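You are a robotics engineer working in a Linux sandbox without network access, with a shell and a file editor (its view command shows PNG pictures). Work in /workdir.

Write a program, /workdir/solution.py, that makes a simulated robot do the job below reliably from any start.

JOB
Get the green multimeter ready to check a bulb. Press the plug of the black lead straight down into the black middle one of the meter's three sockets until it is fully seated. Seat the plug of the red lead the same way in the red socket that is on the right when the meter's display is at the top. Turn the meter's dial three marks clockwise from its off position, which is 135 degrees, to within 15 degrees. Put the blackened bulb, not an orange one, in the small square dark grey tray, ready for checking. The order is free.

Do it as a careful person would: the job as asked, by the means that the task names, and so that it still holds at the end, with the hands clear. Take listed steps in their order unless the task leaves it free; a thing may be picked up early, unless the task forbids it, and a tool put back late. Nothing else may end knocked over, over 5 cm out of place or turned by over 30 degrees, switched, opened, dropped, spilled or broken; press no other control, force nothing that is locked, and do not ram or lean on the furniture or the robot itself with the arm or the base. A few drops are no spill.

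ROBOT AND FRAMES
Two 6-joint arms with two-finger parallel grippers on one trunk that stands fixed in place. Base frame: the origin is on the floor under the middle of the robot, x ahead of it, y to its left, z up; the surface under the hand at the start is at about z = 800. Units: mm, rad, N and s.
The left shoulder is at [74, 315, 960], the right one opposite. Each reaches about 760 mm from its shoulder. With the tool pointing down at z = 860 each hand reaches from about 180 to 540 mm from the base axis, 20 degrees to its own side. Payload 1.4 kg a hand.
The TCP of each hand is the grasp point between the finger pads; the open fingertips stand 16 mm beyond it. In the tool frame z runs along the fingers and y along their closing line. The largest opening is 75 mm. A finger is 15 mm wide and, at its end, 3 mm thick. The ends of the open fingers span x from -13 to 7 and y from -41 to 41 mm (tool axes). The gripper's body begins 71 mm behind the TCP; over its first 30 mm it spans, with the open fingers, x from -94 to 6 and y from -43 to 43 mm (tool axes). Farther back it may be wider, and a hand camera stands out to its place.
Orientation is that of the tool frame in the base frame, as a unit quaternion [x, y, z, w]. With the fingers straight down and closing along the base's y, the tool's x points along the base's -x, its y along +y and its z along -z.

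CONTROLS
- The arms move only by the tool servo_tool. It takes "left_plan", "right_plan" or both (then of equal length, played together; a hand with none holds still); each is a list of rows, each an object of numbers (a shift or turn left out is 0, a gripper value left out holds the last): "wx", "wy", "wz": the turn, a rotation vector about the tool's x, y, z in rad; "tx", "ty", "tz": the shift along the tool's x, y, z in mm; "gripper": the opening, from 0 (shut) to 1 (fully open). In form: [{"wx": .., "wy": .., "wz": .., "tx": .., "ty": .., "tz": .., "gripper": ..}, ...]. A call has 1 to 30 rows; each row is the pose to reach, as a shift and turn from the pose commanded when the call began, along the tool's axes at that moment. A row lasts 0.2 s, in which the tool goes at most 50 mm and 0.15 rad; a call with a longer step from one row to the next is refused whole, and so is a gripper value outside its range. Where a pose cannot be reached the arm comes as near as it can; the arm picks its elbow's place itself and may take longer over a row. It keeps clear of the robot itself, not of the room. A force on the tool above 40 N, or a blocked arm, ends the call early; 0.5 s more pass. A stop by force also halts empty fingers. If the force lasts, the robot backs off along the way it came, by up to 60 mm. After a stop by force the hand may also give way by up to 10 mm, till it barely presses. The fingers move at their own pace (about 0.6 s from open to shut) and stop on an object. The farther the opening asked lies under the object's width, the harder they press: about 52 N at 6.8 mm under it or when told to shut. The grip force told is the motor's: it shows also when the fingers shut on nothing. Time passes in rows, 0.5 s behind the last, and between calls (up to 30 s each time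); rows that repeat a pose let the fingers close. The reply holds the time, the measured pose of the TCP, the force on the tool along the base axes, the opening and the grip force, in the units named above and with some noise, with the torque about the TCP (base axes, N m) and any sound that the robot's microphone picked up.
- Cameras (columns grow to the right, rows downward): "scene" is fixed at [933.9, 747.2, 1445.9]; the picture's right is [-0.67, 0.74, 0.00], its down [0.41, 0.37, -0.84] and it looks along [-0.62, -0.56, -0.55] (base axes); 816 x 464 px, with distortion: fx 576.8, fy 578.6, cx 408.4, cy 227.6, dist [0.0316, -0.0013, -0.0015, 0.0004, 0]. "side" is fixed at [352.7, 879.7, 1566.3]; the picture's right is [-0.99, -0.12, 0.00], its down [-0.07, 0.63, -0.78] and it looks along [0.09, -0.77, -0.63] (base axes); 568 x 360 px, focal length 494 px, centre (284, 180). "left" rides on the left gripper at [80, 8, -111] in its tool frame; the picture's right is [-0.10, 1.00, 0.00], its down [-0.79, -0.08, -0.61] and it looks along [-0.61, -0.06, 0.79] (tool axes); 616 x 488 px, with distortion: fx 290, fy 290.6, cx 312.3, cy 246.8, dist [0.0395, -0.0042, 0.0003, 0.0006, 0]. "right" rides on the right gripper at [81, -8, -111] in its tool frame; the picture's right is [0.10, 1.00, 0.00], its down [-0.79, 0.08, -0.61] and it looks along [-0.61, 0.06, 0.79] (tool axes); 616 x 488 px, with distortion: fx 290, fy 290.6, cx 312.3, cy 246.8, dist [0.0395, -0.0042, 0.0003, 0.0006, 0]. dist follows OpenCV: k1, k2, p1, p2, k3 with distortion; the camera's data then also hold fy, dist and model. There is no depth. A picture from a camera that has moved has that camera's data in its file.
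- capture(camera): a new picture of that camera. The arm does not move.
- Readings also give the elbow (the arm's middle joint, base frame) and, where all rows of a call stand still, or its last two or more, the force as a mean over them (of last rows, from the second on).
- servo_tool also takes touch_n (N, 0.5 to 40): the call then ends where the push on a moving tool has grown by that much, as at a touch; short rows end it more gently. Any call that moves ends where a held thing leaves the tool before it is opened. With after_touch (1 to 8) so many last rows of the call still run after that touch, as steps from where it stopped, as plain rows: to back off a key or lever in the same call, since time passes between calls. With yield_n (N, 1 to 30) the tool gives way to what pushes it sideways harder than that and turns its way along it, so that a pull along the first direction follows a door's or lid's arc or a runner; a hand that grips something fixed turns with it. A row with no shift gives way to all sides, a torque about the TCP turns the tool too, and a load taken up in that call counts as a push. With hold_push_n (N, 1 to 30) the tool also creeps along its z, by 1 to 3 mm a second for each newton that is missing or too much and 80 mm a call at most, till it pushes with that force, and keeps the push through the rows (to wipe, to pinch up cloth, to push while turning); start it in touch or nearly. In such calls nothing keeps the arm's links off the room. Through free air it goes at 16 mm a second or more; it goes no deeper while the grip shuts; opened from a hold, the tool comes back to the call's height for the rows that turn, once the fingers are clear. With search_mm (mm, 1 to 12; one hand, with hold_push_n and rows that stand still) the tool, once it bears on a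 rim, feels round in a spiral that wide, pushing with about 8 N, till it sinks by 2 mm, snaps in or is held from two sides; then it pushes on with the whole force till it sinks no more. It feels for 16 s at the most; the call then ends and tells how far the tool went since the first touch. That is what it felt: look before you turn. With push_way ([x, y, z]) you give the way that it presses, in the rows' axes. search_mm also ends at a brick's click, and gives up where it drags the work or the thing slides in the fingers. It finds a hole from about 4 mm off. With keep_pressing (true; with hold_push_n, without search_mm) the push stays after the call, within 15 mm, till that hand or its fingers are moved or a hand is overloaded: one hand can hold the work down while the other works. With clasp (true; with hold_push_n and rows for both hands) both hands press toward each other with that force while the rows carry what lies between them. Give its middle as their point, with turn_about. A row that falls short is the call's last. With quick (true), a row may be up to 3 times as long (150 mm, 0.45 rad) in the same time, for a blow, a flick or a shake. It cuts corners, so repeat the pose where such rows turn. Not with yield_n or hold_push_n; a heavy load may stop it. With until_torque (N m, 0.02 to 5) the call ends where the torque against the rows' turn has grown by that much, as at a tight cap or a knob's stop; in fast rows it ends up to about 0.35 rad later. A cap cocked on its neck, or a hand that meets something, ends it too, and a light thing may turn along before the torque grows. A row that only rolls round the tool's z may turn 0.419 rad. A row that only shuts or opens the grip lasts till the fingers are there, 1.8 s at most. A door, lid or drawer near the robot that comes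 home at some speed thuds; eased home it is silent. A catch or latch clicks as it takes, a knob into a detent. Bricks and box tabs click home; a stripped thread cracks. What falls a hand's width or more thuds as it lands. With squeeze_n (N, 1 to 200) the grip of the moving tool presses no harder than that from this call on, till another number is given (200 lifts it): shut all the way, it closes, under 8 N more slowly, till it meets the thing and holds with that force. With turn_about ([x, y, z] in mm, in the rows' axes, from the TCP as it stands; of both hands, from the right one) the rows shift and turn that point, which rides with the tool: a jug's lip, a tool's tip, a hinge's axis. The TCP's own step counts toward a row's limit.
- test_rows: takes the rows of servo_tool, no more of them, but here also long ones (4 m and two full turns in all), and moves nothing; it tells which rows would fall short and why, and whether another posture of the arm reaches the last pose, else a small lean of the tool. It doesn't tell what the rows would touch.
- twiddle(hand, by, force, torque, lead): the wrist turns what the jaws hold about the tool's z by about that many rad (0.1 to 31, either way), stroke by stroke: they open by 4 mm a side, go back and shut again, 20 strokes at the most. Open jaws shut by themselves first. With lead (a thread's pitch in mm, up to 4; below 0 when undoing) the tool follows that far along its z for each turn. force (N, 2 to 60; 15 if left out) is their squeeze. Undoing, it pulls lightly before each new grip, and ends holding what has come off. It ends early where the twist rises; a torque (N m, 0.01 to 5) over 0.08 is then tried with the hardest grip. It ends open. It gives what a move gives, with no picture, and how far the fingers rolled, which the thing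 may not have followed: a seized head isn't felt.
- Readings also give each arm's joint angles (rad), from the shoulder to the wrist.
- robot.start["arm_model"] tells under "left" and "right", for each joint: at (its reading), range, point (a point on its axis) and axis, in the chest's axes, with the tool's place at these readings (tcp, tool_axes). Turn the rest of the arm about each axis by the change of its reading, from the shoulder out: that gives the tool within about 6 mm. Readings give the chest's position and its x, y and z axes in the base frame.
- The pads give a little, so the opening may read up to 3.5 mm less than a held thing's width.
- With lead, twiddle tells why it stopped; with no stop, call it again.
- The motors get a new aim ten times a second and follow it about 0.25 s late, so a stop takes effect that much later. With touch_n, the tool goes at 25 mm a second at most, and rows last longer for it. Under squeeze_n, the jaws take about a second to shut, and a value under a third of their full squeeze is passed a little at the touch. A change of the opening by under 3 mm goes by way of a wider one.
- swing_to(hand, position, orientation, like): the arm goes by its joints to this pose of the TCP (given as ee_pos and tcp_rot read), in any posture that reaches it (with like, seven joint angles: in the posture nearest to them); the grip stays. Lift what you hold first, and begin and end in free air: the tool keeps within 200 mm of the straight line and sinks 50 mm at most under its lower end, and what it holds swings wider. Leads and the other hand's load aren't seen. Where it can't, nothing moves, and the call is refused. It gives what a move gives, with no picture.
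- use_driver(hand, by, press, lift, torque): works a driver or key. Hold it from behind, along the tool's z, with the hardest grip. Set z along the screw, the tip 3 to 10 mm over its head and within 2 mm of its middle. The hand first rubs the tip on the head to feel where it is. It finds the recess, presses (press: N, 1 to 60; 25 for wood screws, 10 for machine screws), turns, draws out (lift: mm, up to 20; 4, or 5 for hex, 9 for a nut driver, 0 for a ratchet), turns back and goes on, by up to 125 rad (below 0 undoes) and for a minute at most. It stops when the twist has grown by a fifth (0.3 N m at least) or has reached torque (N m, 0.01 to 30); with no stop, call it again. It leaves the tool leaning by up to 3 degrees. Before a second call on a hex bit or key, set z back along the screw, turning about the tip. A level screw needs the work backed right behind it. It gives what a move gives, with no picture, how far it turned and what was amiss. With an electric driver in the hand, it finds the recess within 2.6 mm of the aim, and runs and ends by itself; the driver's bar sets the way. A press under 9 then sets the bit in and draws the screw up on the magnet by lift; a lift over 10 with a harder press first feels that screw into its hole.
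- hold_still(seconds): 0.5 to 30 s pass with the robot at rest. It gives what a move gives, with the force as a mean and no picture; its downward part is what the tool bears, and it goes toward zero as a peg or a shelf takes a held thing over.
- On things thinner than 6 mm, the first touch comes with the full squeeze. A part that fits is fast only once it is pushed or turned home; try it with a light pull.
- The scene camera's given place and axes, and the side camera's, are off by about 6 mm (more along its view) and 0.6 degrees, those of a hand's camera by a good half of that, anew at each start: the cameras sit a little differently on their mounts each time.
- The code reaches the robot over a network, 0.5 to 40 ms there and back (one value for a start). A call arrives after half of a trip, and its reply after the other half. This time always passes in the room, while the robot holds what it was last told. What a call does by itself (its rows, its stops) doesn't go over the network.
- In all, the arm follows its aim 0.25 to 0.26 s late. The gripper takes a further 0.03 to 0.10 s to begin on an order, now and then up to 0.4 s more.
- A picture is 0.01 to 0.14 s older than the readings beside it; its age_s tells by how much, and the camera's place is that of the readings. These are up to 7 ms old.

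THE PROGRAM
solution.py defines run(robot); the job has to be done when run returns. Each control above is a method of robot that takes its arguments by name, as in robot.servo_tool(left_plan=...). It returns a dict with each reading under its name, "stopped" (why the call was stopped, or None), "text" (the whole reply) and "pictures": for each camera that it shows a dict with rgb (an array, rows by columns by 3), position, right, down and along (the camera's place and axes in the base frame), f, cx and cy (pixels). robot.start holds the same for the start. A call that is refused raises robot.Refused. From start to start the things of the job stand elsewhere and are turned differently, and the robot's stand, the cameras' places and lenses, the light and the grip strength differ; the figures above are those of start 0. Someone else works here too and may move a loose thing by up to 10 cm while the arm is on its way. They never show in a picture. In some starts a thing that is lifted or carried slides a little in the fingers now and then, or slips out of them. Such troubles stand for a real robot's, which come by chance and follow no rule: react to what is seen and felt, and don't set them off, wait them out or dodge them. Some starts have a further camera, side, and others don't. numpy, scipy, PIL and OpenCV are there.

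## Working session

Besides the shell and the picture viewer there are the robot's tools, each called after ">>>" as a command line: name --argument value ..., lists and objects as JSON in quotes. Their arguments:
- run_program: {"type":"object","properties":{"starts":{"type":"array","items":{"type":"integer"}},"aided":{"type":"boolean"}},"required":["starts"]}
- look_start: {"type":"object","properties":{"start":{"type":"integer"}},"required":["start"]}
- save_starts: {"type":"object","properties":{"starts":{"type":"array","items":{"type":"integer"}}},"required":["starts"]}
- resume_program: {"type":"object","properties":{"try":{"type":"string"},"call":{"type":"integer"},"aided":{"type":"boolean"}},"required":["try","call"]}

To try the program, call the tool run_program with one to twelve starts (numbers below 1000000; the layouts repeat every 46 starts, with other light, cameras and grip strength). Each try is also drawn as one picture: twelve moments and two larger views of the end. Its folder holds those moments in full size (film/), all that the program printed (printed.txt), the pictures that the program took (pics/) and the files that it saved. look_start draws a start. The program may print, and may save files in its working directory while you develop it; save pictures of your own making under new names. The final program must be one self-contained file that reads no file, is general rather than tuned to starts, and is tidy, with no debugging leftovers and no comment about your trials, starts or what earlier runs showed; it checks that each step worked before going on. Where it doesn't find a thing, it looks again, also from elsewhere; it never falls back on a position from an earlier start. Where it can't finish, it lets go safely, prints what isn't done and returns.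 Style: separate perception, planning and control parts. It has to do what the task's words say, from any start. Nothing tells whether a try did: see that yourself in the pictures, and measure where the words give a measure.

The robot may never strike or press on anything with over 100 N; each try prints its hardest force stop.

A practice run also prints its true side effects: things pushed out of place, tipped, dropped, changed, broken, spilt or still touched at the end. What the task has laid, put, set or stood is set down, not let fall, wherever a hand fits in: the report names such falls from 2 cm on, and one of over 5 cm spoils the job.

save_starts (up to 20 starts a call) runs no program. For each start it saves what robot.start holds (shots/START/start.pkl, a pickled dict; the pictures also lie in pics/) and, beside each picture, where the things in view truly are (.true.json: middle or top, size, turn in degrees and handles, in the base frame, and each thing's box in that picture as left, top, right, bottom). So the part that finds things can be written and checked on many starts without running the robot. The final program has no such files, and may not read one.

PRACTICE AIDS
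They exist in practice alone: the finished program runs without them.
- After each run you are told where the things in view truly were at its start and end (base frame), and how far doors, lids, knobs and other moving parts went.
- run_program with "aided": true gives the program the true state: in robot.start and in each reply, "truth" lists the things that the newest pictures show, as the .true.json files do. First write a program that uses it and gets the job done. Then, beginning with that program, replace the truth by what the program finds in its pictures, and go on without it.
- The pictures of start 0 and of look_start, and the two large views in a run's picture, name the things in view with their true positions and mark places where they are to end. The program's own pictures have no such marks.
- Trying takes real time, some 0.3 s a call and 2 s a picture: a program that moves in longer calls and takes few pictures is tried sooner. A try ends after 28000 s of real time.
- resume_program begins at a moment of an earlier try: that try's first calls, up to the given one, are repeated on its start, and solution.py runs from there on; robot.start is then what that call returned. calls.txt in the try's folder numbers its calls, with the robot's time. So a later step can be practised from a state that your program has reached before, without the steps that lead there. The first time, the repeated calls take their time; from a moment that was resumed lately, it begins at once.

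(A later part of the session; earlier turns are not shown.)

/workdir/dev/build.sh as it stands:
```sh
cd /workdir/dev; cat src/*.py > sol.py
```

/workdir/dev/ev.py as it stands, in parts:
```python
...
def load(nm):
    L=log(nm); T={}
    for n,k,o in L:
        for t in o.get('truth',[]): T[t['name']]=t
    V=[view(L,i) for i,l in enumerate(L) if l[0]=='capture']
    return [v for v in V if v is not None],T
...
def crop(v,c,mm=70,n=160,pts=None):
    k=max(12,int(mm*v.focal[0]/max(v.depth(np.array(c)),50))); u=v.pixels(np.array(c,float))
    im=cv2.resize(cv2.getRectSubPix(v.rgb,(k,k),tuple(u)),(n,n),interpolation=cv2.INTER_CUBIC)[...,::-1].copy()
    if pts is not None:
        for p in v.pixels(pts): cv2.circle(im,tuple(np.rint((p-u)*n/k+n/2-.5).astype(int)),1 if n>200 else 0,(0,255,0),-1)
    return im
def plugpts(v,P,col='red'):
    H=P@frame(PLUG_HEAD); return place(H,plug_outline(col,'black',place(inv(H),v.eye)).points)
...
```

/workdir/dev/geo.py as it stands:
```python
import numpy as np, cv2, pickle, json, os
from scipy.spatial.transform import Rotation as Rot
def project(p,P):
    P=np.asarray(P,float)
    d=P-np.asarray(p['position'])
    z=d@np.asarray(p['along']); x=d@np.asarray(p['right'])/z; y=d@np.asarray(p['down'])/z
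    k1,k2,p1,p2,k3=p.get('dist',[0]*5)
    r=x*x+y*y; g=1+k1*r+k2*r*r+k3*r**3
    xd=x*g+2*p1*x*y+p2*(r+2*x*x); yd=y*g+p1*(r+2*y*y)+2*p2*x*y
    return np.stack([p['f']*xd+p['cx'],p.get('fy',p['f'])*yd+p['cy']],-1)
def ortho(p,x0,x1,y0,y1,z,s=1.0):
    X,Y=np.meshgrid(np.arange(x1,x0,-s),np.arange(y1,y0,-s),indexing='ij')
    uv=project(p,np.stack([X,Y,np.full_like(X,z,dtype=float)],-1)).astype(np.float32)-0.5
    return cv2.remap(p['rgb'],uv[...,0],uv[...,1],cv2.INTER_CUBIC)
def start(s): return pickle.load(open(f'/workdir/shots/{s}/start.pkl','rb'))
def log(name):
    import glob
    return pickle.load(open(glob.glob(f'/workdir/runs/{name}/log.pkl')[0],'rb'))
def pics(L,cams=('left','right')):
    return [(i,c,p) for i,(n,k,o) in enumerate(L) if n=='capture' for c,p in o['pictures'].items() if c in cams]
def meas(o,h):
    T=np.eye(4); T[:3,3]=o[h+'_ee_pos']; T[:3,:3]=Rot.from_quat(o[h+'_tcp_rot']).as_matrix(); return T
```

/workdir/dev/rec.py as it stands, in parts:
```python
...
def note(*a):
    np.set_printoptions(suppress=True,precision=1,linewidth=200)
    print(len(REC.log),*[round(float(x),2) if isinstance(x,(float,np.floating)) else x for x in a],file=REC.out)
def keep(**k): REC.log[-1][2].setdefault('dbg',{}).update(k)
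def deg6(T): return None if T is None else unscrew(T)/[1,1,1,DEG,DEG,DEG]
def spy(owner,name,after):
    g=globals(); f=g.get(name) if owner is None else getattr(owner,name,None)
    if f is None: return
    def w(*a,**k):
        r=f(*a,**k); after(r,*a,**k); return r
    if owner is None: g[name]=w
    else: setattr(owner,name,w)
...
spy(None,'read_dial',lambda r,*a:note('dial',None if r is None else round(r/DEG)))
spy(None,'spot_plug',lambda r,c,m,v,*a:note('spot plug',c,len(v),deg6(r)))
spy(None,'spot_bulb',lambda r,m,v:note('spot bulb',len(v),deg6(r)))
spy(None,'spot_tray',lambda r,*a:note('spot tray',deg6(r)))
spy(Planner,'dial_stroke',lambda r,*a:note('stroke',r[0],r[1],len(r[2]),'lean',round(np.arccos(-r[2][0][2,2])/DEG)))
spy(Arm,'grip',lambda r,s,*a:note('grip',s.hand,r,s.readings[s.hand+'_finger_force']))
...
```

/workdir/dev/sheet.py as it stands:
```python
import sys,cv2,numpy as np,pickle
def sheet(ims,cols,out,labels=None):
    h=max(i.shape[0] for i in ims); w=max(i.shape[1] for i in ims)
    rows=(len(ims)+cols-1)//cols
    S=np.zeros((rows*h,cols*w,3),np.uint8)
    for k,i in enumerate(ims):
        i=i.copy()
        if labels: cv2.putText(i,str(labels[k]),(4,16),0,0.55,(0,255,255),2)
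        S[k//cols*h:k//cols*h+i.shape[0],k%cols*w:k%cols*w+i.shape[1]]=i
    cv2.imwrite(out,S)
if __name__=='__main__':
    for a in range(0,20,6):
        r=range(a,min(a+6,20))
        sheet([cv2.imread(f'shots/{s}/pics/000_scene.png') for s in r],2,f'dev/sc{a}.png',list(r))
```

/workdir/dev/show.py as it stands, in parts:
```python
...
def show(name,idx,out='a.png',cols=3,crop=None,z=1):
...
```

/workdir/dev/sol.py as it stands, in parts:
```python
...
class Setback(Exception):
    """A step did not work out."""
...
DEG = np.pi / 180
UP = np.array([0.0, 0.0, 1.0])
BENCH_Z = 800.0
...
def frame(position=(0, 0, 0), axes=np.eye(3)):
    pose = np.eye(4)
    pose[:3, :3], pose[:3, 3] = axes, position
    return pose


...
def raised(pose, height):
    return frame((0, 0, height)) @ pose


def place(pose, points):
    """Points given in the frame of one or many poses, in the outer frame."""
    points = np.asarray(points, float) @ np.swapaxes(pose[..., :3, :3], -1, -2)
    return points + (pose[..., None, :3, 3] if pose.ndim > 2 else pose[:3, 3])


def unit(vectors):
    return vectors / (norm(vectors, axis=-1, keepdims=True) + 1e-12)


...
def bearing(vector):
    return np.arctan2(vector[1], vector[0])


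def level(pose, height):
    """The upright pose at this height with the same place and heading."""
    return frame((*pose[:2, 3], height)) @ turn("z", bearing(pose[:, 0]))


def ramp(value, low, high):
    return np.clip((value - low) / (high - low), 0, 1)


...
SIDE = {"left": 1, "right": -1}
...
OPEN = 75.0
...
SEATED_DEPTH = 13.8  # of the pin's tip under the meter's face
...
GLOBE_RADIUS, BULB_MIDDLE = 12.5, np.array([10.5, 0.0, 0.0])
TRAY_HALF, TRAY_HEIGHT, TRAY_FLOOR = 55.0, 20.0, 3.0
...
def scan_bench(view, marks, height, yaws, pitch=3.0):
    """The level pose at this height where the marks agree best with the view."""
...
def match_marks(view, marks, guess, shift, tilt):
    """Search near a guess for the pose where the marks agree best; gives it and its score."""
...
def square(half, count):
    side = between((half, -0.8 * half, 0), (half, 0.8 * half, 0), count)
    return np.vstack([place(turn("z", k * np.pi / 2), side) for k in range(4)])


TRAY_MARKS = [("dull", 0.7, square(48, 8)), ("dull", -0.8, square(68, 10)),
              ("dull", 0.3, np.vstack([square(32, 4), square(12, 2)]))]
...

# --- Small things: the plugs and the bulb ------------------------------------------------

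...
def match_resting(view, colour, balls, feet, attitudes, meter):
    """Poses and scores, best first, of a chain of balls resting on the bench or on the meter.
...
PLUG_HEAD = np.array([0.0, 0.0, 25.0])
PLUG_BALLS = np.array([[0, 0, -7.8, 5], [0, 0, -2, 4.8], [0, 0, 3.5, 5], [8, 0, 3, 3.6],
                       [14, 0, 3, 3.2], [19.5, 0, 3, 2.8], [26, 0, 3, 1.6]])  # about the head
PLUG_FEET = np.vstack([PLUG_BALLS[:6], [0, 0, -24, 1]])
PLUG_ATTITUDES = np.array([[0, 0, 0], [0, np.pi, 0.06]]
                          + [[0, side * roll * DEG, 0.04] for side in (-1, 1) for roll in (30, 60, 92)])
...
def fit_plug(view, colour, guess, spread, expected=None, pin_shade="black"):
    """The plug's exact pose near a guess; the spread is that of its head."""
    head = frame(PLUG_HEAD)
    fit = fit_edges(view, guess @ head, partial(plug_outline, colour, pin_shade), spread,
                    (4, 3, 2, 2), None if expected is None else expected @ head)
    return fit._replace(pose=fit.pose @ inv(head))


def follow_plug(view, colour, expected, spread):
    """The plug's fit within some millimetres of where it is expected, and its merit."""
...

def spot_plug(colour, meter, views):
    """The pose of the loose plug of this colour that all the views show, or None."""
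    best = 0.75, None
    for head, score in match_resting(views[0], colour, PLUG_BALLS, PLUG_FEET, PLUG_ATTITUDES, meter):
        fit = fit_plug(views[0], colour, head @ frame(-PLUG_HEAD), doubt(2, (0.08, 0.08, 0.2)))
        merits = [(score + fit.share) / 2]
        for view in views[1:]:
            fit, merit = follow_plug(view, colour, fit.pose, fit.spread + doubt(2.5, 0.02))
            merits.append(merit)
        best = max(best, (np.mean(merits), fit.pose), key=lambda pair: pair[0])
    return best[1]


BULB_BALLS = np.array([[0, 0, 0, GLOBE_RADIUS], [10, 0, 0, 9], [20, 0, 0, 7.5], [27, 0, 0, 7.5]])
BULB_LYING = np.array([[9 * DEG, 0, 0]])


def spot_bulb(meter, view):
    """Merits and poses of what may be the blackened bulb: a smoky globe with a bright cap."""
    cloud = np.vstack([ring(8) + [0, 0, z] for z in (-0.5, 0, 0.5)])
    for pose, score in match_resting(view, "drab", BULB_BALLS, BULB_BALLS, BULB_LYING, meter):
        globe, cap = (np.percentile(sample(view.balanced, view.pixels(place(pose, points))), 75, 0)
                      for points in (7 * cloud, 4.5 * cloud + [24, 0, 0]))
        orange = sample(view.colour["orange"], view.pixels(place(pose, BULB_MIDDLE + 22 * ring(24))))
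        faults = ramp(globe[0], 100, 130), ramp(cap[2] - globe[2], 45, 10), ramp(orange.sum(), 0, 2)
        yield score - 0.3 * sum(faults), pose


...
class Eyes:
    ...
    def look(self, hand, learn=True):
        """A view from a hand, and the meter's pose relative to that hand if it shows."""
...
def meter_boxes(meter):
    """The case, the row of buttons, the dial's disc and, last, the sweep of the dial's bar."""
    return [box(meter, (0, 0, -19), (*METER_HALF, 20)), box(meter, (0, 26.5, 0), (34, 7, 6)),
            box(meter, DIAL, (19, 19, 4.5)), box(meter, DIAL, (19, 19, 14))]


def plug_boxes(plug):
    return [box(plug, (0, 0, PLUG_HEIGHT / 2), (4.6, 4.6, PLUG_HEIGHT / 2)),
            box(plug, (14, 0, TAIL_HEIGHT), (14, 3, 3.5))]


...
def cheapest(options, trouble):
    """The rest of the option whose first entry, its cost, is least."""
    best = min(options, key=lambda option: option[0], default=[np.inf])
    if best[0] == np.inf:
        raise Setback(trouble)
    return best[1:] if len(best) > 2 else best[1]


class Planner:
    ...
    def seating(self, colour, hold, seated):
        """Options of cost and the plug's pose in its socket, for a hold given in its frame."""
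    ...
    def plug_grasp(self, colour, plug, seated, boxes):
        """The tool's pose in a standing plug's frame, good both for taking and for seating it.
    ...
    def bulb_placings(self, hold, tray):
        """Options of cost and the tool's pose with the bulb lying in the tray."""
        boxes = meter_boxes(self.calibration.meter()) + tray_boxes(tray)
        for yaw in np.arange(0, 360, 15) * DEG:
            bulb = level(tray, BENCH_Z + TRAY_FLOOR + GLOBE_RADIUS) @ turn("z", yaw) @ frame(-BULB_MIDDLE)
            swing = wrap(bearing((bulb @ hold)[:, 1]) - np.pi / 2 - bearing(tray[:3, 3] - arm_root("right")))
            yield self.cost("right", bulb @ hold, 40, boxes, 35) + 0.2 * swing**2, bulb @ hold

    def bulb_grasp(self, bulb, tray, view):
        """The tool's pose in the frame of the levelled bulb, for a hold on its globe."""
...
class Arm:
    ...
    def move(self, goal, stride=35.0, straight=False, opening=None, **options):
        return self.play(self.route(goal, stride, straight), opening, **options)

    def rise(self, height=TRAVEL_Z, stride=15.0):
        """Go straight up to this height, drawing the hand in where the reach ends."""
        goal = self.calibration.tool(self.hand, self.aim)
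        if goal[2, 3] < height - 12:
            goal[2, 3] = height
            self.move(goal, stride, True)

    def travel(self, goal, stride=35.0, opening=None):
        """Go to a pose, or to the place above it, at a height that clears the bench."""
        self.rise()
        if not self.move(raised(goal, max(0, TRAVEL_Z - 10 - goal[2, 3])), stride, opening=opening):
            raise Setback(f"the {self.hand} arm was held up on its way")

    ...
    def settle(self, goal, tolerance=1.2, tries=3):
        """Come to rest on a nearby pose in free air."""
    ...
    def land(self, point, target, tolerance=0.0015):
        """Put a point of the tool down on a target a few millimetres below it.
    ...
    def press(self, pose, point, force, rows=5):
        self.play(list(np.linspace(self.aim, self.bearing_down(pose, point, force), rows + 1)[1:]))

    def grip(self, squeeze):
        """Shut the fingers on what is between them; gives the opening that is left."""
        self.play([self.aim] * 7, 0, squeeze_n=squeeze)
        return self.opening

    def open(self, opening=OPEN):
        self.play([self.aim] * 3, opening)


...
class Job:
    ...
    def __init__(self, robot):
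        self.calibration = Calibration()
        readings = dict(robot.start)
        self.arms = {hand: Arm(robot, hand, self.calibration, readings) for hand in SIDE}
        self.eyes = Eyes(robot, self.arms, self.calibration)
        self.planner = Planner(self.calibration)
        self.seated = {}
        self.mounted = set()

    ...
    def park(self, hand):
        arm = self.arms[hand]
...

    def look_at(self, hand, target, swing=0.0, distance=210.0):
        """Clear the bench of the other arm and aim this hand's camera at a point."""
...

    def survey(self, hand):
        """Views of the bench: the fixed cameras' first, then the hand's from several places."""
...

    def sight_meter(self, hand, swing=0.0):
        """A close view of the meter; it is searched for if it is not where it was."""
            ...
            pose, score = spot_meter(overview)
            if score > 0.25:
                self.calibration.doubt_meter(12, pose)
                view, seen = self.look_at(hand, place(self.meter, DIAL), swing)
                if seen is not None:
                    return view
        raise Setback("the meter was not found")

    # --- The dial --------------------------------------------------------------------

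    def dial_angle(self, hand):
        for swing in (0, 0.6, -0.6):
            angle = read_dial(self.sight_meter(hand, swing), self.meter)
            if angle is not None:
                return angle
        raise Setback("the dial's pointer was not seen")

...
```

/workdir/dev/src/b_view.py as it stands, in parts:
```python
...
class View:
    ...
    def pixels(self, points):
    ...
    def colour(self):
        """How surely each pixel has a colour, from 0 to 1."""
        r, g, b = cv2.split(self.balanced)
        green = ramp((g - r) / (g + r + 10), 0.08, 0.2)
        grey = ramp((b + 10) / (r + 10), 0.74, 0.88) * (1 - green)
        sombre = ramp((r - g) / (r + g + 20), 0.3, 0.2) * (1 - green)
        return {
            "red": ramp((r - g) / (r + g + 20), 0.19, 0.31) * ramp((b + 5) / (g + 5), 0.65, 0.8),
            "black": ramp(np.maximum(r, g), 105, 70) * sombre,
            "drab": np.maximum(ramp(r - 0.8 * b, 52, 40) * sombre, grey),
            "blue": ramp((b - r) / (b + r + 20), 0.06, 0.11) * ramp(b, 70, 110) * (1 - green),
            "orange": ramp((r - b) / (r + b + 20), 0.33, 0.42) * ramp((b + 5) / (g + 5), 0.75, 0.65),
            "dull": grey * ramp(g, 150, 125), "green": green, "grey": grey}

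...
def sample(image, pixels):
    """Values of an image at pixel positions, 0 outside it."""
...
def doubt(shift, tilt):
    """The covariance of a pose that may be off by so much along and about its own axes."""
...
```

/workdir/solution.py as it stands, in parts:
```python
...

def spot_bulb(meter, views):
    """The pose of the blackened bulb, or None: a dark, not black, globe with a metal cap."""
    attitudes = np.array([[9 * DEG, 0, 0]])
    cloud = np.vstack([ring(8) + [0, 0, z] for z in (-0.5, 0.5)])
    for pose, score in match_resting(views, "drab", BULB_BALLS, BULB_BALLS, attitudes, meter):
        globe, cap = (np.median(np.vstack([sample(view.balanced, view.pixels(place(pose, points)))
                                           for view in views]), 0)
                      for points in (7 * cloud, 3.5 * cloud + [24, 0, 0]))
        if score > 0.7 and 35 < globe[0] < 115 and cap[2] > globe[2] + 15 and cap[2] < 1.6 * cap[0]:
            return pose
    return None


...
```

```bash
cd /workdir/dev; python - <<'E'
s=open('src/b_view.py').read()
s=s.replace("""        sombre = ramp""","""        dull = grey * ramp(g, 150, 125)
        sombre = ramp""")
s=s.replace(""""dull": grey * ramp(g, 150, 125), "green": green, "grey": grey}""",""""dull": dull, "ground": (1 - dull) * (1 - green), "green": green, "grey": grey}""")
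open('src/b_view.py','w').write(s)

s=open('src/c_things.py').read()
i=s.index('TRAY_MARKS ='); j=s.index('# --- Small things')
s=s[:i]+'''TRAY_MARKS = [("dull", 0.35, square(48, 8)), ("ground", 0.5, square(68, 10)),
              ("dull", 0.15, np.vstack([square(32, 4), square(12, 2)]))]


def spot_tray(views):
    """The merit and the pose of what is most like the tray."""
    view = views[0]
    guess = scan_bench(view, TRAY_MARKS, BENCH_Z + TRAY_HEIGHT / 2, np.arange(0, 90, 6) * DEG)
    pose, score = match_marks(view, TRAY_MARKS, guess, 3, 0.02)
    yield 1.6 * score - 0.6, level(pose, guess[2, 3])


def tray_shows(view, tray):
    """Whether as much of the tray as is in sight lies where it is expected."""
    pose, score = match_marks(view, TRAY_MARKS, tray, 2, 0.01)
    return score >= 0.8 * sum(weight * sample(view.clear, view.pixels(place(pose, points))).mean()
                              for _, weight, points in TRAY_MARKS)


'''+s[j:]
i=s.index('def spot_plug'); j=s.index('BULB_BALLS =')
s=s[:i]+'''def spot_plug(colour, meter, views):
    """Merits and poses of what may be the loose plug of this colour, judged in all the views."""
    for head, score in match_resting(views[0], colour, PLUG_BALLS, PLUG_FEET, PLUG_ATTITUDES, meter):
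        fit = fit_plug(views[0], colour, head @ frame(-PLUG_HEAD), doubt(2, (0.08, 0.08, 0.2)))
        merits = [(score + fit.share) / 2]
        for view in views[1:]:
            fit, merit = follow_plug(view, colour, fit.pose, fit.spread + doubt(2.5, 0.02))
            merits.append(merit)
        yield np.mean(merits), fit.pose


def between_pads(plug):
    """The pose, in the tool frame, that the closing fingers give a plug."""
    along, across = unit(plug[:3, 2] * [1, 0, 1]), [0, np.sign(plug[1, 1]), 0]
    head = frame(place(plug, PLUG_HEAD) * [1, 0, 1], np.c_[np.cross(across, along), across, along])
    return head @ frame(-PLUG_HEAD)


'''+s[j:]
s=s.replace('''def spot_bulb(meter, view):''','''def spot_bulb(meter, views):''').replace("    cloud = np.vstack","    view, cloud = views[0], np.vstack")
open('src/c_things.py','w').write(s)

s=open('src/g_job.py').read()
s=s.replace("""        self.seated = {}
""","""        self.seen = {}  # the things' poses as last seen
        self.seated = {}  # the seated plugs' poses in the meter's frame
""")
s=s.replace("""    # --- The dial ---""",'''    def locate(self, hand, name, spot, swings=(0,)):
        """A thing's pose and the close views that show it; spot rates what some views show.

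        The longer the search takes, the poorer a likeness will do."""
        def ranked(views):
            return sorted(spot(views), key=lambda candidate: -candidate[0])

        def leads():
            if name in self.seen:
                yield self.seen[name]
            for view in self.survey(hand):
                yield from (pose for merit, pose in ranked([view])[:2] if merit > 0.55)

        visited, best = [], (0, None, None)
        for lead in leads():
            while all(norm(lead[:2, 3] - point[:2]) > 45 for point in visited):
                visited.append(np.r_[lead[:2, 3], BENCH_Z + 15])
                views = [self.look_at(hand, visited[-1], swing)[0] for swing in swings]
                for merit, lead in ranked(views)[:1]:
                    if merit > best[0] and norm(lead[:2, 3] - visited[-1][:2]) <= 45:
                        best = merit, lead, views
            if best[0] > max(0.7, 0.87 - 0.03 * len(visited)):
                break
        if best[0] < 0.65:
            raise Setback(f"the {name} was not found")
        self.seen[name] = best[1]
        return best[1:]

    # --- The dial ---''')
s+='''
    # --- The plugs -------------------------------------------------------------------

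    def seated_plugs(self):
        return [self.meter @ pose for pose in self.seated.values()]

    def take_plug(self, colour):
        """Grip a standing plug by its barrel; gives its pose in the tool frame."""
        arm, name = self.arms["left"], colour + " plug"
        plug, views = self.locate("left", name, lambda views: spot_plug(colour, self.meter, views),
                                  (-0.6, 0.6))
        if plug[2, 2] < 0.7:
            raise Setback(f"the {name} has fallen over")
        boxes = meter_boxes(self.meter) + [b for p in self.seated_plugs() for b in plug_boxes(p)]
        hold = self.planner.plug_grasp(colour, plug, self.seated_plugs(), boxes)
        arm.travel(plug @ hold, opening=36)
        spread = doubt(2, (0.03, 0.03, 0.08))
        for height, tolerance in ((25, 3), (0, 1.5), (None, None)):
            fit, merit = follow_plug(self.eyes.look("left")[0], colour, plug, spread + doubt(2, 0.02))
            if merit < 0.5:
                raise Setback(f"the {name} is no longer where it was")
            plug, spread = fit.pose, fit.spread
            if height is not None:
                arm.settle(raised(plug @ hold, height), tolerance)
        self.seen[name] = plug
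        held = between_pads(inv(arm.pose) @ plug)
        if not 7.8 < arm.grip(200) < 10:
            raise Setback(f"the fingers missed the {name}")
        return held

    def watch_plug(self, colour, held, spread, learn=True):
        """Look at the plug in the hand; gives its pose and the meter's in the tool frame."""
        arm = self.arms["left"]
        if arm.opening < 7:
            raise Setback(f"the {colour} plug slipped out of the fingers")
        view, meter = self.eyes.look("left", learn)
        fit, merit = follow_plug(view, colour, arm.pose @ held, spread)
        return inv(arm.pose) @ fit.pose, fit.spread, meter

    def seat_plug(self, colour):
        arm = self.arms["left"]
        held = self.take_plug(colour)
        loose = doubt((1.5, 0.15, 1.5), (0.008, 0.05, 0.25))
        arm.move(raised(arm.pose, 68), 10, True)
        held, spread, _ = self.watch_plug(colour, held, loose)
        seat = inv(self.meter) @ cheapest(self.planner.seating(colour, inv(held), self.seated_plugs()),
                                          f"the {colour} socket is out of reach")

        def tool(height):
            return raised(self.meter @ seat, SEATED_DEPTH + height) @ inv(held)

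        arm.move(tool(30), 15)
        held, spread, _ = self.watch_plug(colour, between_pads(held), loose)
        arm.settle(tool(12), 3)
        held, spread, _ = self.watch_plug(colour, between_pads(held), loose)
        for offset in ((0, 0), (0, 0), (1.7, 0), (-1.7, 0), (0, 1.7), (0, -1.7), (3.4, 0), (-3.4, 0)):
            arm.settle(tool(5), 1.5)
            self.watch_plug(colour, between_pads(held), loose)
            arm.land(held[:3, 3], place(self.meter @ seat, [*offset, SEATED_DEPTH]))
            note("landed", offset, place(inv(self.meter @ seat) @ arm.pose, held[:3, 3]) - SEATED_DEPTH * UP)
            arm.press(raised(arm.pose, -2), held[:3, 3], 6)
            now, _, meter = self.watch_plug(colour, between_pads(held), loose, False)
            tip = place(inv(meter @ seat), held[:3, 3]) - SEATED_DEPTH * UP
            note("pressed", tip, place(inv(meter @ seat), now[:3, 3]) - SEATED_DEPTH * UP)
            if tip[2] < -3.5:
                break
            arm.press(raised(arm.pose, 4), held[:3, 3], 0)
        else:
            raise Setback(f"the {colour} plug did not find its socket")
        for force in (20, 28):
            arm.press(tool(-SEATED_DEPTH), held[:3, 3], force, 10)
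            now, _, meter = self.watch_plug(colour, between_pads(held), loose, False)
            tip = place(inv(meter @ seat), held[:3, 3])
            note("pushed", force, tip, place(inv(meter @ seat), now[:3, 3]))
            if tip[2] < 2:
                break
        arm.press(tool(-SEATED_DEPTH), held[:3, 3], 1, 8)
        arm.open(19)
        self.seated[colour] = seat
        arm.rise()
        arm.open()
        for swing in (-0.6, 0.6):
            follow_plug(self.sight_meter("left", swing), colour, self.meter @ seat, doubt((0.3, 0.3, 3), (0.01, 0.01, 0.3)))

    # --- The bulb --------------------------------------------------------------------

    def tray_bulb(self):
        arm = self.arms["right"]

        def spot(views):
            return spot_bulb(self.meter, views)

        if not self.calibration.trusted["right"]:
            self.sight_meter("right")
        tray, _ = self.locate("right", "tray", spot_tray)
        bulb, views = self.locate("right", "blackened bulb", spot)
        if np.abs(place(inv(tray) @ bulb, BULB_MIDDLE)[:2]).max() < TRAY_HALF - 10:
            return
        hold = self.planner.bulb_grasp(bulb, tray, views[0])
        bulb = level(bulb, bulb[2, 3])
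        arm.travel(bulb @ hold, opening=46)
        for height in (45, 22):
            arm.settle(raised(bulb @ hold, height), 3)
            merit, pose = max(spot([self.eyes.look("right")[0]]), key=lambda candidate: candidate[0], default=(0, bulb))
            if merit < 0.5 or norm((pose - bulb)[:3, 3]) > 15:
                raise Setback("the bulb is no longer where it was")
            bulb[:2, 3] = pose[:2, 3]
        arm.settle(bulb @ hold, 2)
        self.eyes.look("right")
        if not 20 < arm.grip(15) < 27:
            raise Setback("the fingers missed the bulb")
        hold = inv(bulb) @ arm.pose
        goal = cheapest(self.planner.bulb_placings(hold, tray), "the tray is out of reach")
        arm.move(raised(arm.pose, 60), 10, True)
        self.eyes.look("right")
        arm.move(raised(goal, 57), 15)
        note("tray shows", tray_shows(self.eyes.look("right")[0], tray), arm.opening)
        arm.settle(raised(goal, 6), 3)
        arm.press(raised(goal, -2), inv(hold)[:3, 3], 2)
        self.eyes.look("right")
        arm.open(40)
        arm.rise()
        arm.open()
'''
open('src/g_job.py','w').write(s)

s=open('rec.py').read()
i=s.index("spy(None,'spot_plug'"); j=s.index("spy(Planner,'dial_stroke'")
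s=s[:i]+'''def spy_spot(name):
    f=globals()[name]
    def w(*a):
        r=sorted(f(*a),key=lambda c:-c[0]); note(name,a[0] if isinstance(a[0],str) else '',len(a[-1]),*[x for m,p in r[:2] for x in(m,deg6(p).round())]); return r
    globals()[name]=w
_depth=[0]
def _wrap_depth():
    f=spot_plug
    def w(*a):
        _depth[0]+=1
        try: return list(f(*a))
        finally: _depth[0]-=1
    globals()['spot_plug']=w
_wrap_depth()
for _n in('spot_plug','spot_bulb','spot_tray'): spy_spot(_n)
def _follow(r,v,c,e,s,*a,**k):
    if not _depth[0]: note('  follow',c,r[1],r[0].matched,r[0].share,deg6(inv(e)@r[0].pose)); keep(plug=r[0].pose,expected=e,spread=s,colour=c)
spy(None,'follow_plug',_follow)
spy(Planner,'plug_grasp',lambda r,*a:note('plug grasp lean',round(np.arccos(-r[2,2])/DEG),'heading',round(bearing(r[:,1])/DEG-90)))
spy(Planner,'bulb_grasp',lambda r,*a:note('bulb grasp lean',round(np.arccos(-r[2,2])/DEG),'heading',round(bearing(r[:,1])/DEG-90)))
'''+s[j:]
open('rec.py','w').write(s)
E
cat > x7.py <<'E'
def run(robot):
    j=Job(robot)
    for h in SIDE: j.park(h)
    for st in(j.set_dial,partial(j.seat_plug,'red'),partial(j.seat_plug,'black'),j.tray_bulb):
        for k in range(2):
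            note('STEP',getattr(st,'__name__',None) or st.args)
            try: st(); break
            except Setback as e:
                for a in j.arms.values(): a.open(max(a.opening,20)+15 if a.opening<50 else OPEN); a.rise(); a.open()
    for h in SIDE: j.park(h)
E
sh build.sh; cat sol.py x7.py rec.py > ../solution.py; python -c "import ast;ast.parse(open('../solution.py').read())"
```

```text
(no output)
```

>>> run_program --starts '[0,2,3,16]' --aided true

```text
start 0: the program ran to its end; ended at 465 s after 288 calls; force stops 0; side effects: none; picture: runs/011_start0/film.png
truly, at the start (base frame, mm): 
truly, at the end (base frame, mm): black lead plug middle [527.0, 69.0, 857.0], turned -133.0 degrees; green multimeter middle [460.0, 123.0, 819.0], turned 42.0 degrees; red lead plug middle [524.0, 87.0, 842.0], turned -147.0 degrees; green multimeter dial middle [471.0, 110.0, 843.0], turned to 134.9 degrees (shut 0.0, open 180.0); blackened bulb middle [414.0, -161.0, 815.0], turned 67.0 degrees; small tray middle [405.0, -157.0, 810.0], turned -170.0 degrees; green multimeter rel button middle [461.0, 159.0, 840.0], slid to -0.0 (shut 0.0, open 2.0); green multimeter max button middle [448.0, 148.0, 840.0], slid to -0.0 (shut 0.0, open 2.0); green multimeter light button middle [436.0, 137.0, 840.0], slid to -0.0 (shut 0.0, open 2.0); green multimeter hold button middle [423.0, 125.0, 840.0], slid to -0.0 (shut 0.0, open 2.0); right bench drawer middle [505.0, -540.0, 684.0], slid to 0.0 (shut 0.0, open 320.0); blue ring lug middle [641.0, -376.0, 803.0], turned -85.0 degrees; green ring lug middle [675.0, -364.0, 803.0], turned -89.0 degrees; relay middle [660.0, -250.0, 820.0], turned -40.0 degrees; black bench probe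 middle [643.0, 256.0, 805.0], turned 170.0 degrees; left bench drawer middle [505.0, 140.0, 684.0], slid to 0.0 (shut 0.0, open 320.0)
truly, parts that move: green multimeter dial turns from 0 (shut) to 180 (open) degrees: 0 at the start, 0 to 135.4 on the way, 134.9 at the end; green multimeter rel button slides from 0 (shut) to 2 (open) mm: -0 at the start, -0 to -0 on the way, -0 at the end; green multimeter max button slides from 0 (shut) to 2 (open) mm: -0 at the start, -0 to -0 on the way, -0 at the end; green multimeter light button slides from 0 (shut) to 2 (open) mm: -0 at the start, -0 to -0 on the way, -0 at the end; green multimeter hold button slides from 0 (shut) to 2 (open) mm: -0 at the start, -0 to -0 on the way, -0 at the end; right bench drawer slides from 0 (shut) to 320 (open) mm: 0 at the start, 0 to 0 on the way, 0 at the end; left bench drawer slides from 0 (shut) to 320 (open) mm: 0 at the start, 0 to 0 on the way, 0 at the end

start 2: the program ran to its end; ended at 221 s after 132 calls; force stops 0; side effects: none; picture: runs/011_start2/film.png
truly, at the start (base frame, mm): black lead plug middle [457.0, 326.0, 816.0], turned -172.0 degrees; green multimeter middle [429.0, 147.0, 819.0], turned -4.0 degrees; red lead plug middle [528.0, 270.0, 816.0], turned 13.0 degrees; green multimeter dial middle [428.0, 130.0, 843.0], turned to 0.0 degrees (shut 0.0, open 180.0); blackened bulb middle [530.0, -101.0, 811.0], turned -90.0 degrees; small tray middle [370.0, -238.0, 810.0], turned -48.0 degrees; green multimeter hold button middle [405.0, 175.0, 840.0], slid to -0.0 (shut 0.0, open 2.0); green multimeter light button middle [422.0, 174.0, 840.0], slid to -0.0 (shut 0.0, open 2.0); green multimeter max button middle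 [439.0, 173.0, 840.0], slid to -0.0 (shut 0.0, open 2.0); green multimeter rel button middle [456.0, 172.0, 840.0], slid to -0.0 (shut 0.0, open 2.0); blue ring lug middle [591.0, -376.0, 803.0], turned -85.0 degrees; relay middle [610.0, -250.0, 820.0], turned -40.0 degrees; green ring lug middle [625.0, -364.0, 803.0], turned -89.0 degrees; black bench probe middle [628.0, 266.0, 805.0], turned 174.0 degrees; left bench drawer middle [455.0, 140.0, 684.0], slid to 0.0 (shut 0.0, open 320.0); black bench lead middle [669.0, 324.0, 804.0]
truly, at the end (base frame, mm): black lead plug middle [416.0, 70.0, 841.0], turned -94.0 degrees; green multimeter middle [429.0, 147.0, 819.0], turned -4.0 degrees; red lead plug middle [453.0, 64.0, 841.0], turned 62.0 degrees; green multimeter dial middle [428.0, 130.0, 843.0], turned to 134.9 degrees (shut 0.0, open 180.0); blackened bulb middle [379.0, -238.0, 815.0], turned -119.0 degrees; small tray middle [370.0, -238.0, 810.0], turned -48.0 degrees; green multimeter hold button middle [405.0, 175.0, 840.0], slid to -0.0 (shut 0.0, open 2.0); green multimeter light button middle [422.0, 174.0, 840.0], slid to -0.0 (shut 0.0, open 2.0); green multimeter max button middle [439.0, 173.0, 840.0], slid to -0.0 (shut 0.0, open 2.0); green multimeter rel button middle [456.0, 172.0, 840.0], slid to -0.0 (shut 0.0, open 2.0); blue ring lug middle [591.0, -376.0, 803.0], turned -85.0 degrees; right bench drawer middle [455.0, -540.0, 684.0], slid to 0.0 (shut 0.0, open 320.0); green ring lug middle [625.0, -364.0, 803.0], turned -89.0 degrees; black bench lead middle [593.0, 226.0, 817.0]; black bench probe middle [603.0, 269.0, 805.0], turned 172.0 degrees; relay middle [610.0, -250.0, 820.0], turned -40.0 degrees
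truly, parts that move: green multimeter dial turns from 0 (shut) to 180 (open) degrees: 0 at the start, 0 to 134.9 on the way, 134.9 at the end; green multimeter hold button slides from 0 (shut) to 2 (open) mm: -0 at the start, -0 to -0 on the way, -0 at the end; green multimeter light button slides from 0 (shut) to 2 (open) mm: -0 at the start, -0 to -0 on the way, -0 at the end; green multimeter max button slides from 0 (shut) to 2 (open) mm: -0 at the start, -0 to -0 on the way, -0 at the end; green multimeter rel button slides from 0 (shut) to 2 (open) mm: -0 at the start, -0 to -0 on the way, -0 at the end; left bench drawer slides from 0 (shut) to 320 (open) mm: 0 at the start, 0 to 0 on the way, 0 at the end; right bench drawer slides from 0 (shut) to 320 (open) mm: 0 at the start, 0 to 0 on the way, 0 at the end

start 3: the program ran to its end; ended at 364 s after 212 calls; force stops 0; side effects: none; picture: runs/011_start3/film.png
truly, at the start (base frame, mm): black lead plug middle [457.0, 222.0, 816.0], turned -109.0 degrees; green multimeter middle [445.0, 82.0, 819.0], turned -92.0 degrees; red lead plug middle [563.0, 175.0, 816.0], turned 123.0 degrees; green multimeter dial middle [428.0, 83.0, 843.0], turned to 0.0 degrees (shut 0.0, open 180.0); blackened bulb middle [530.0, -151.0, 811.0], turned -90.0 degrees; small tray middle [420.0, -127.0, 810.0], turned -29.0 degrees; green multimeter hold button middle [472.0, 107.0, 840.0], slid to -0.0 (shut 0.0, open 2.0); relay middle [610.0, -300.0, 820.0], turned -40.0 degrees; green multimeter light button middle [471.0, 90.0, 840.0], slid to -0.0 (shut 0.0, open 2.0); blue ring lug middle [591.0, -426.0, 803.0], turned -85.0 degrees; green multimeter max button middle [471.0, 73.0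, 840.0], slid to -0.0 (shut 0.0, open 2.0); green multimeter rel button middle [470.0, 56.0, 840.0], slid to -0.0 (shut 0.0, open 2.0); black bench probe middle [628.0, 216.0, 805.0], turned 174.0 degrees; green ring lug middle [625.0, -414.0, 803.0], turned -89.0 degrees; indicator bulb middle [657.0, 332.0, 811.0], turned -50.0 degrees; black bench lead middle [646.0, 224.0, 803.0]
truly, at the end (base frame, mm): black lead plug middle [364.0, 93.0, 841.0], turned -166.0 degrees; green multimeter middle [444.0, 83.0, 819.0], turned -92.0 degrees; red lead plug middle [372.0, 58.0, 841.0], turned 54.0 degrees; green multimeter dial middle [427.0, 83.0, 843.0], turned to 135.0 degrees (shut 0.0, open 180.0); blackened bulb middle [430.0, -123.0, 815.0], turned -150.0 degrees; small tray middle [420.0, -127.0, 810.0], turned -29.0 degrees; blue ring lug middle [591.0, -426.0, 803.0], turned -85.0 degrees; relay middle [610.0, -300.0, 820.0], turned -40.0 degrees; green multimeter hold button middle [471.0, 107.0, 840.0], slid to -0.0 (shut 0.0, open 2.0); green ring lug middle [625.0, -414.0, 803.0], turned -89.0 degrees; green multimeter light button middle [471.0, 90.0, 840.0], slid to -0.0 (shut 0.0, open 2.0); right bench drawer middle [455.0, -590.0, 684.0], slid to 0.0 (shut 0.0, open 320.0); green multimeter max button middle [470.0, 74.0, 840.0], slid to -0.0 (shut 0.0, open 2.0); yellow ring lug middle [659.0, -402.0, 803.0], turned -93.0 degrees; green multimeter rel button middle [470.0, 57.0, 840.0], slid to -0.0 (shut 0.0, open 2.0); indicator bulb middle [657.0, 332.0, 811.0], turned -50.0 degrees
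truly, parts that move: green multimeter dial turns from 0 (shut) to 180 (open) degrees: 0 at the start, 0 to 135 on the way, 135 at the end; green multimeter hold button slides from 0 (shut) to 2 (open) mm: -0 at the start, -0 to -0 on the way, -0 at the end; green multimeter light button slides from 0 (shut) to 2 (open) mm: -0 at the start, -0 to -0 on the way, -0 at the end; green multimeter max button slides from 0 (shut) to 2 (open) mm: -0 at the start, -0 to -0 on the way, -0 at the end; green multimeter rel button slides from 0 (shut) to 2 (open) mm: -0 at the start, -0 to -0 on the way, -0 at the end; left bench drawer slides from 0 (shut) to 320 (open) mm: 0 at the start, 0 to 0 on the way, 0 at the end; right bench drawer slides from 0 (shut) to 320 (open) mm: 0 at the start, 0 to 0 on the way, 0 at the end

start 16: the program ran to its end; ended at 249 s after 151 calls; force stops 0; side effects: none; picture: runs/011_start16/film.png
truly, at the start (base frame, mm): black lead plug middle [600.0, 315.0, 816.0], turned 104.0 degrees; green multimeter middle [465.0, 57.0, 819.0], turned -88.0 degrees; red lead plug middle [577.0, 196.0, 816.0], turned 67.0 degrees; green multimeter dial middle [448.0, 56.0, 843.0], turned to 0.0 degrees (shut 0.0, open 180.0); blackened bulb middle [530.0, -101.0, 811.0], turned -90.0 degrees; small tray middle [413.0, -239.0, 810.0], turned 28.0 degrees; blue ring lug middle [591.0, -376.0, 803.0], turned -85.0 degrees; relay middle [610.0, -250.0, 820.0], turned -40.0 degrees; green multimeter hold button middle [490.0, 83.0, 840.0], slid to -0.0 (shut 0.0, open 2.0); green ring lug middle [625.0, -364.0, 803.0], turned -89.0 degrees; black bench probe middle [628.0, 266.0, 805.0], turned 174.0 degrees; green multimeter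 light button middle [491.0, 66.0, 840.0], slid to -0.0 (shut 0.0, open 2.0); left bench drawer middle [455.0, 140.0, 684.0], slid to 0.0 (shut 0.0, open 320.0); green multimeter max button middle [491.0, 49.0, 840.0], slid to -0.0 (shut 0.0, open 2.0); yellow ring lug middle [659.0, -352.0, 803.0], turned -93.0 degrees; indicator bulb middle [657.0, 382.0, 811.0], turned -50.0 degrees
truly, at the end (base frame, mm): black lead plug middle [394.0, 56.0, 842.0], turned 100.0 degrees; green multimeter middle [464.0, 57.0, 819.0], turned -88.0 degrees; red lead plug middle [393.0, 27.0, 841.0], turned 51.0 degrees; green multimeter dial middle [447.0, 57.0, 843.0], turned to 135.0 degrees (shut 0.0, open 180.0); blackened bulb middle [430.0, -236.0, 815.0], turned 4.0 degrees; small tray middle [413.0, -239.0, 810.0], turned 28.0 degrees; blue ring lug middle [591.0, -376.0, 803.0], turned -85.0 degrees; right bench drawer middle [455.0, -540.0, 684.0], slid to 0.0 (shut 0.0, open 320.0); green ring lug middle [625.0, -364.0, 803.0], turned -89.0 degrees; relay middle [610.0, -250.0, 820.0], turned -40.0 degrees; green multimeter hold button middle [489.0, 83.0, 840.0], slid to -0.0 (shut 0.0, open 2.0); black bench probe middle [623.0, 266.0, 805.0], turned 175.0 degrees; green multimeter light button middle [490.0, 66.0, 840.0], slid to -0.0 (shut 0.0, open 2.0); indicator bulb middle [657.0, 382.0, 811.0], turned -50.0 degrees; yellow ring lug middle [659.0, -352.0, 803.0], turned -93.0 degrees; left bench drawer middle [455.0, 140.0, 684.0], slid to 0.0 (shut 0.0, open 320.0)
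truly, parts that move: green multimeter dial turns from 0 (shut) to 180 (open) degrees: 0 at the start, 0 to 135 on the way, 135 at the end; green multimeter hold button slides from 0 (shut) to 2 (open) mm: -0 at the start, -0 to -0 on the way, -0 at the end; green multimeter light button slides from 0 (shut) to 2 (open) mm: -0 at the start, -0 to -0 on the way, -0 at the end; left bench drawer slides from 0 (shut) to 320 (open) mm: 0 at the start, 0 to 0 on the way, 0 at the end; green multimeter max button slides from 0 (shut) to 2 (open) mm: -0 at the start, -0 to -0 on the way, -0 at the end; green multimeter rel button slides from 0 (shut) to 2 (open) mm: -0 at the start, -0 to -0 on the way, -0 at the end; right bench drawer slides from 0 (shut) to 320 (open) mm: 0 at the start, 0 to 0 on the way, 0 at the end
```

```bash
cd /workdir/runs; for s in 2 3 16; do echo == $s; grep -E "STEP|SETBACK|landed|pressed|pushed|snap|grasp|grip|thud|tray shows" 011_start$s/out.txt | cut -c1-110 | tr '\n' ';' | sed 's/  */ /g'; echo; done; echo == 0; sed -n '/STEP (.black/,$p' 011_start0/out.txt | grep -vE "meter fit|settled" | head -48 | cut -c1-150| sed 's/  */ /g'
```

```text
== 2
4 STEP set_dial;14 grip left 8.0 40.5;21 STEP ('red',);26 plug grasp lean 29 heading 0;34 grip left 8.9 54.9;48 landed (0, 0) [-0. -0.1 -2.4];50 pressed [ 1.1 0.1 -6.4] [ 1.3 0.3 -6.3];51 reply heard: snap;52 pushed 20 [ 1.1 0.4 -1.1] [ 0.6 0.4 -1.6];60 STEP ('black',);65 plug grasp lean 25 heading -180;74 grip left 8.9 55.0;89 landed (0, 0) [ 0.3 0.4 -3.2];91 pressed [ 0.3 0.2 -5.9] [-4.6 -1.6 -7.4];92 reply heard: snap;93 pushed 20 [0.4 0.1 0.6] [2.9 0.5 0.6];101 STEP tray_bulb;112 bulb grasp lean 15 heading 0;120 grip right 23.9 11.1;124 tray shows True 23.9;
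== 3
4 STEP set_dial;15 grip left 8.0 44.1;22 STEP ('red',);27 plug grasp lean 25 heading 0;37 grip left 8.7 59.8;52 landed (0, 0) [ 0.5 -0.4 -0.8];54 pressed [ 1.1 0.2 -0.1] [-1.8 0.1 1.5];63 landed (0, 0) [-0.7 -1.6 -1.3];65 pressed [-0.1 -0.8 -0.9] [ 1.3 -0.7 -1.6];76 landed (1.7, 0) [ 0.3 -1. -1.4];78 pressed [ 0.7 -1.7 -0.9] [ 1.3 -1.8 -1.2];89 landed (-1.7, 0) [-2.4 0.5 -2.6];91 pressed [-2.2 0.4 -5. ] [-1.6 0.2 -5.2];92 reply heard: snap;93 pushed 20 [-2.6 0.2 1.1] [-3.5 -0.1 1.3];101 STEP ('black',);119 plug grasp lean 33 heading -180;126 grip left 8.7 60.3;142 landed (0, 0) [ 0.1 0.7 -0. ];144 pressed [-0.2 0.1 0.4] [-0. 0.1 0.2];152 landed (0, 0) [-0.8 0.9 -0.3];154 pressed [-1.1 -0. 0.4] [ 0.2 -0.1 0.5];165 landed (1.7, 0) [ 1.8 0.8 -2.7];167 pressed [ 2. -0.4 -4.2] [ 1.1 -0.3 -4.3];168 reply heard: snap;169 pushed 20 [ 2.2 -0.5 1.4] [ 1.8 -0.4 1.3];177 STEP tray_bulb;188 bulb grasp lean 5 heading 0;200 grip right 23.9 11.7;204 tray shows True 23.9;
== 16
4 STEP set_dial;16 grip left 39.7 31.0;23 STEP ('red',);28 plug grasp lean 29 heading 0;36 SETBACK the red plug is no longer where it was;41 STEP ('red',);45 plug grasp lean 29 heading 0;52 grip left 8.8 51.0;68 landed (0, 0) [ 0.2 1.1 -3.7];70 pressed [ 0.8 0.2 -5.1] [ 0.6 0.3 -4.8];71 reply heard: snap;72 pushed 20 [ 0.3 0.1 -0.6] [-1. -0.1 -0.2];80 STEP ('black',);85 plug grasp lean 41 heading 0;94 grip left 9.0 50.6;108 landed (0, 0) [ 0.5 -0.6 -1.3];110 pressed [ 2.4 0.2 -4.4] [ 1.7 0.1 -4.6];111 reply heard: snap;112 pushed 20 [1.5 0.3 0.9] [2.4 0.1 3.5];120 STEP tray_bulb;131 bulb grasp lean 5 heading -180;139 grip right 24.1 10.9;143 tray shows True 24.1;
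== 0
77 STEP ('black',)
78 spot_plug black 1 0.9 [ 607. 372. 801. 3. -7. -112.] 0.83 [607. 373. 801. -1. -13. 43.]
82 spot_plug black 2 0.92 [ 634. 372. 802. 8. -6. -114.] 0.92 [ 634. 372. 802. 8. -6. -114.]
82 plug grasp lean 33 heading -180
84 follow black 0.88 50 0.83 [ 4.9 -1.4 2.8 0. -0.8 -0.2]
86 follow black 0.83 39 0.8 [-2.4 -0.8 -2.3 -0.2 1.3 -0.2]
90 follow black 0.76 45 0.83 [-0.8 0.2 -1.3 0.4 0.8 -0.1]
91 grip left 8.9 52.0
93 follow black 0.58 23 0.66 [-1.3 0.1 -0.1 0.1 2.4 -5.9]
95 follow black 0.7 26 0.74 [ 0.1 0.2 0.1 0.3 0.5 -6.1]
97 follow black 0.76 26 0.9 [-0.2 0.1 0.1 0.1 1. -4.8]
99 follow black 0.63 24 0.69 [ 0.4 -0. 0. 0.2 -1.1 -7.2]
105 landed (0, 0) [-1.5 -1. 1. ]
107 follow black 0.59 21 0.6 [ 0.3 -0. -0.1 0.1 -1.3 -5.7]
107 pressed [-2.7 -0.5 1. ] [-2.3 -0.6 1. ]
112 follow black 0.72 22 0.88 [-2.1 -0.2 -0.2 -0.5 3.9 -7. ]
118 landed (0, 0) [-3.1 -1.7 1.1]
120 follow black 0.59 19 0.59 [ 0.2 -0. 0. 0.1 -0.5 -9.1]
120 pressed [-3.9 -1.5 1. ] [-3.7 -1.6 1. ]
123 follow black 0.58 16 0.62 [-0.9 -0. 0. -0.3 2.1 -8.4]
129 landed (1.7, 0) [-2.3 -0.8 0.8]
131 follow black 0.53 18 0.47 [ 0.8 -0.1 -2.8 -0. -0.2 1.5]
131 pressed [-3.2 -1.9 1. ] [-2.4 -2.1 -1.9]
136 follow black 0.67 21 0.81 [-0.4 -0.1 -0.1 -0.1 0.6 -7.4]
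142 landed (-1.7, 0) [-3.9 -1.8 0.8]
144 follow black 0.6 17 0.63 [-1.2 0. 0. -0.1 2.5 -8.9]
144 pressed [-4.8 -2.3 0.9] [-6. -2.4 0.9]
148 follow black 0.66 24 0.77 [ -0.6 -0.2 0. -0.4 1.7 -11.2]
154 landed (0, 1.7) [-2.4 0.4 0.8]
156 follow black 0.63 24 0.69 [ 0.1 -0.1 -0.1 0.1 -0.9 -6.4]
156 pressed [-3.5 -0. 1. ] [-3.4 -0.1 0.9]
159 follow black 0.58 21 0.62 [ 0.2 -0.2 0.1 -0.2 0.1 3.9]
165 landed (0, -1.7) [-4.1 -3.8 1.3]
167 follow black 0.57 20 0.59 [ 0.1 -0.2 -0.1 -0.1 -0.6 -9. ]
167 pressed [-4.5 -4. 0.9] [-4.4 -4.2 0.9]
172 follow black 0.63 20 0.69 [-0.5 -0.3 -0.1 -0.3 0.9 -0.7]
178 landed (3.4, 0) [-0.5 -1.9 0.6]
180 follow black 0.58 16 0.59 [-0.4 -0.1 -0. -0.2 1. -8.3]
180 pressed [-1.7 -1.1 1.1] [-2.1 -1.3 1.1]
183 follow black 0.67 20 0.8 [-1.5 -0.1 -0.1 -0.4 2.9 -8.7]
189 landed (-3.4, 0) [-6.1 -1.5 0.6]
191 follow black 0.58 17 0.63 [ 0. -0.1 0.2 -0.2 0.7 -8.3]
191 pressed [-7. -1.5 0.9] [-7. -1.7 1.1]
192 SETBACK the black plug did not find its socket
197 STEP ('black',)
201 spot_plug black 2 0.53 [675. 228. 797. -60. 4. -16.] 0.51 [685. 257. 831. 163. -15. 10.]
205 spot_plug black 2 0.21 [ 631. -222. 810. -77. 77. -66.] 0.19 [ 671. -191. 806. 64. -51. -80.]
209 spot_plug black 2 0.64 [ 681. -240. 800. -48. -57. 76.] 0.59 [ 662. -264. 807. -86. 22. 12.]
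```

```bash
cd /workdir/dev; cat > fp.py <<'E'
from ev import *
import sys
# fp.py RUN lo hi [mm n cols]: plug fits
def fp(nm,lo,hi,mm=60,n=260,step=1):
    V,T=load(nm); ims=[];lab=[]
    for v in [v for v in V if lo<=v.i<=hi and 'plug' in v.d][::step]:
        P=v.d['plug']; ims.append(crop(v,place(P,[0,0,12]),mm,n,plugpts(v,P,v.d['colour']))); lab.append(f'{nm[9:]} {v.i}')
    return ims,lab
if __name__=='__main__':
    a=sys.argv; ims,lab=fp(a[1],*map(int,a[2:])); sheet(ims[:20],5,'a.png',lab)
E
grep -n STEP ../runs/011_start0/out.txt; python fp.py 011_start0 20 150
```

```text
1:4 STEP set_dial
15:21 STEP ('red',)
64:77 STEP ('black',)
143:197 STEP ('black',)
187:253 STEP tray_bulb
```

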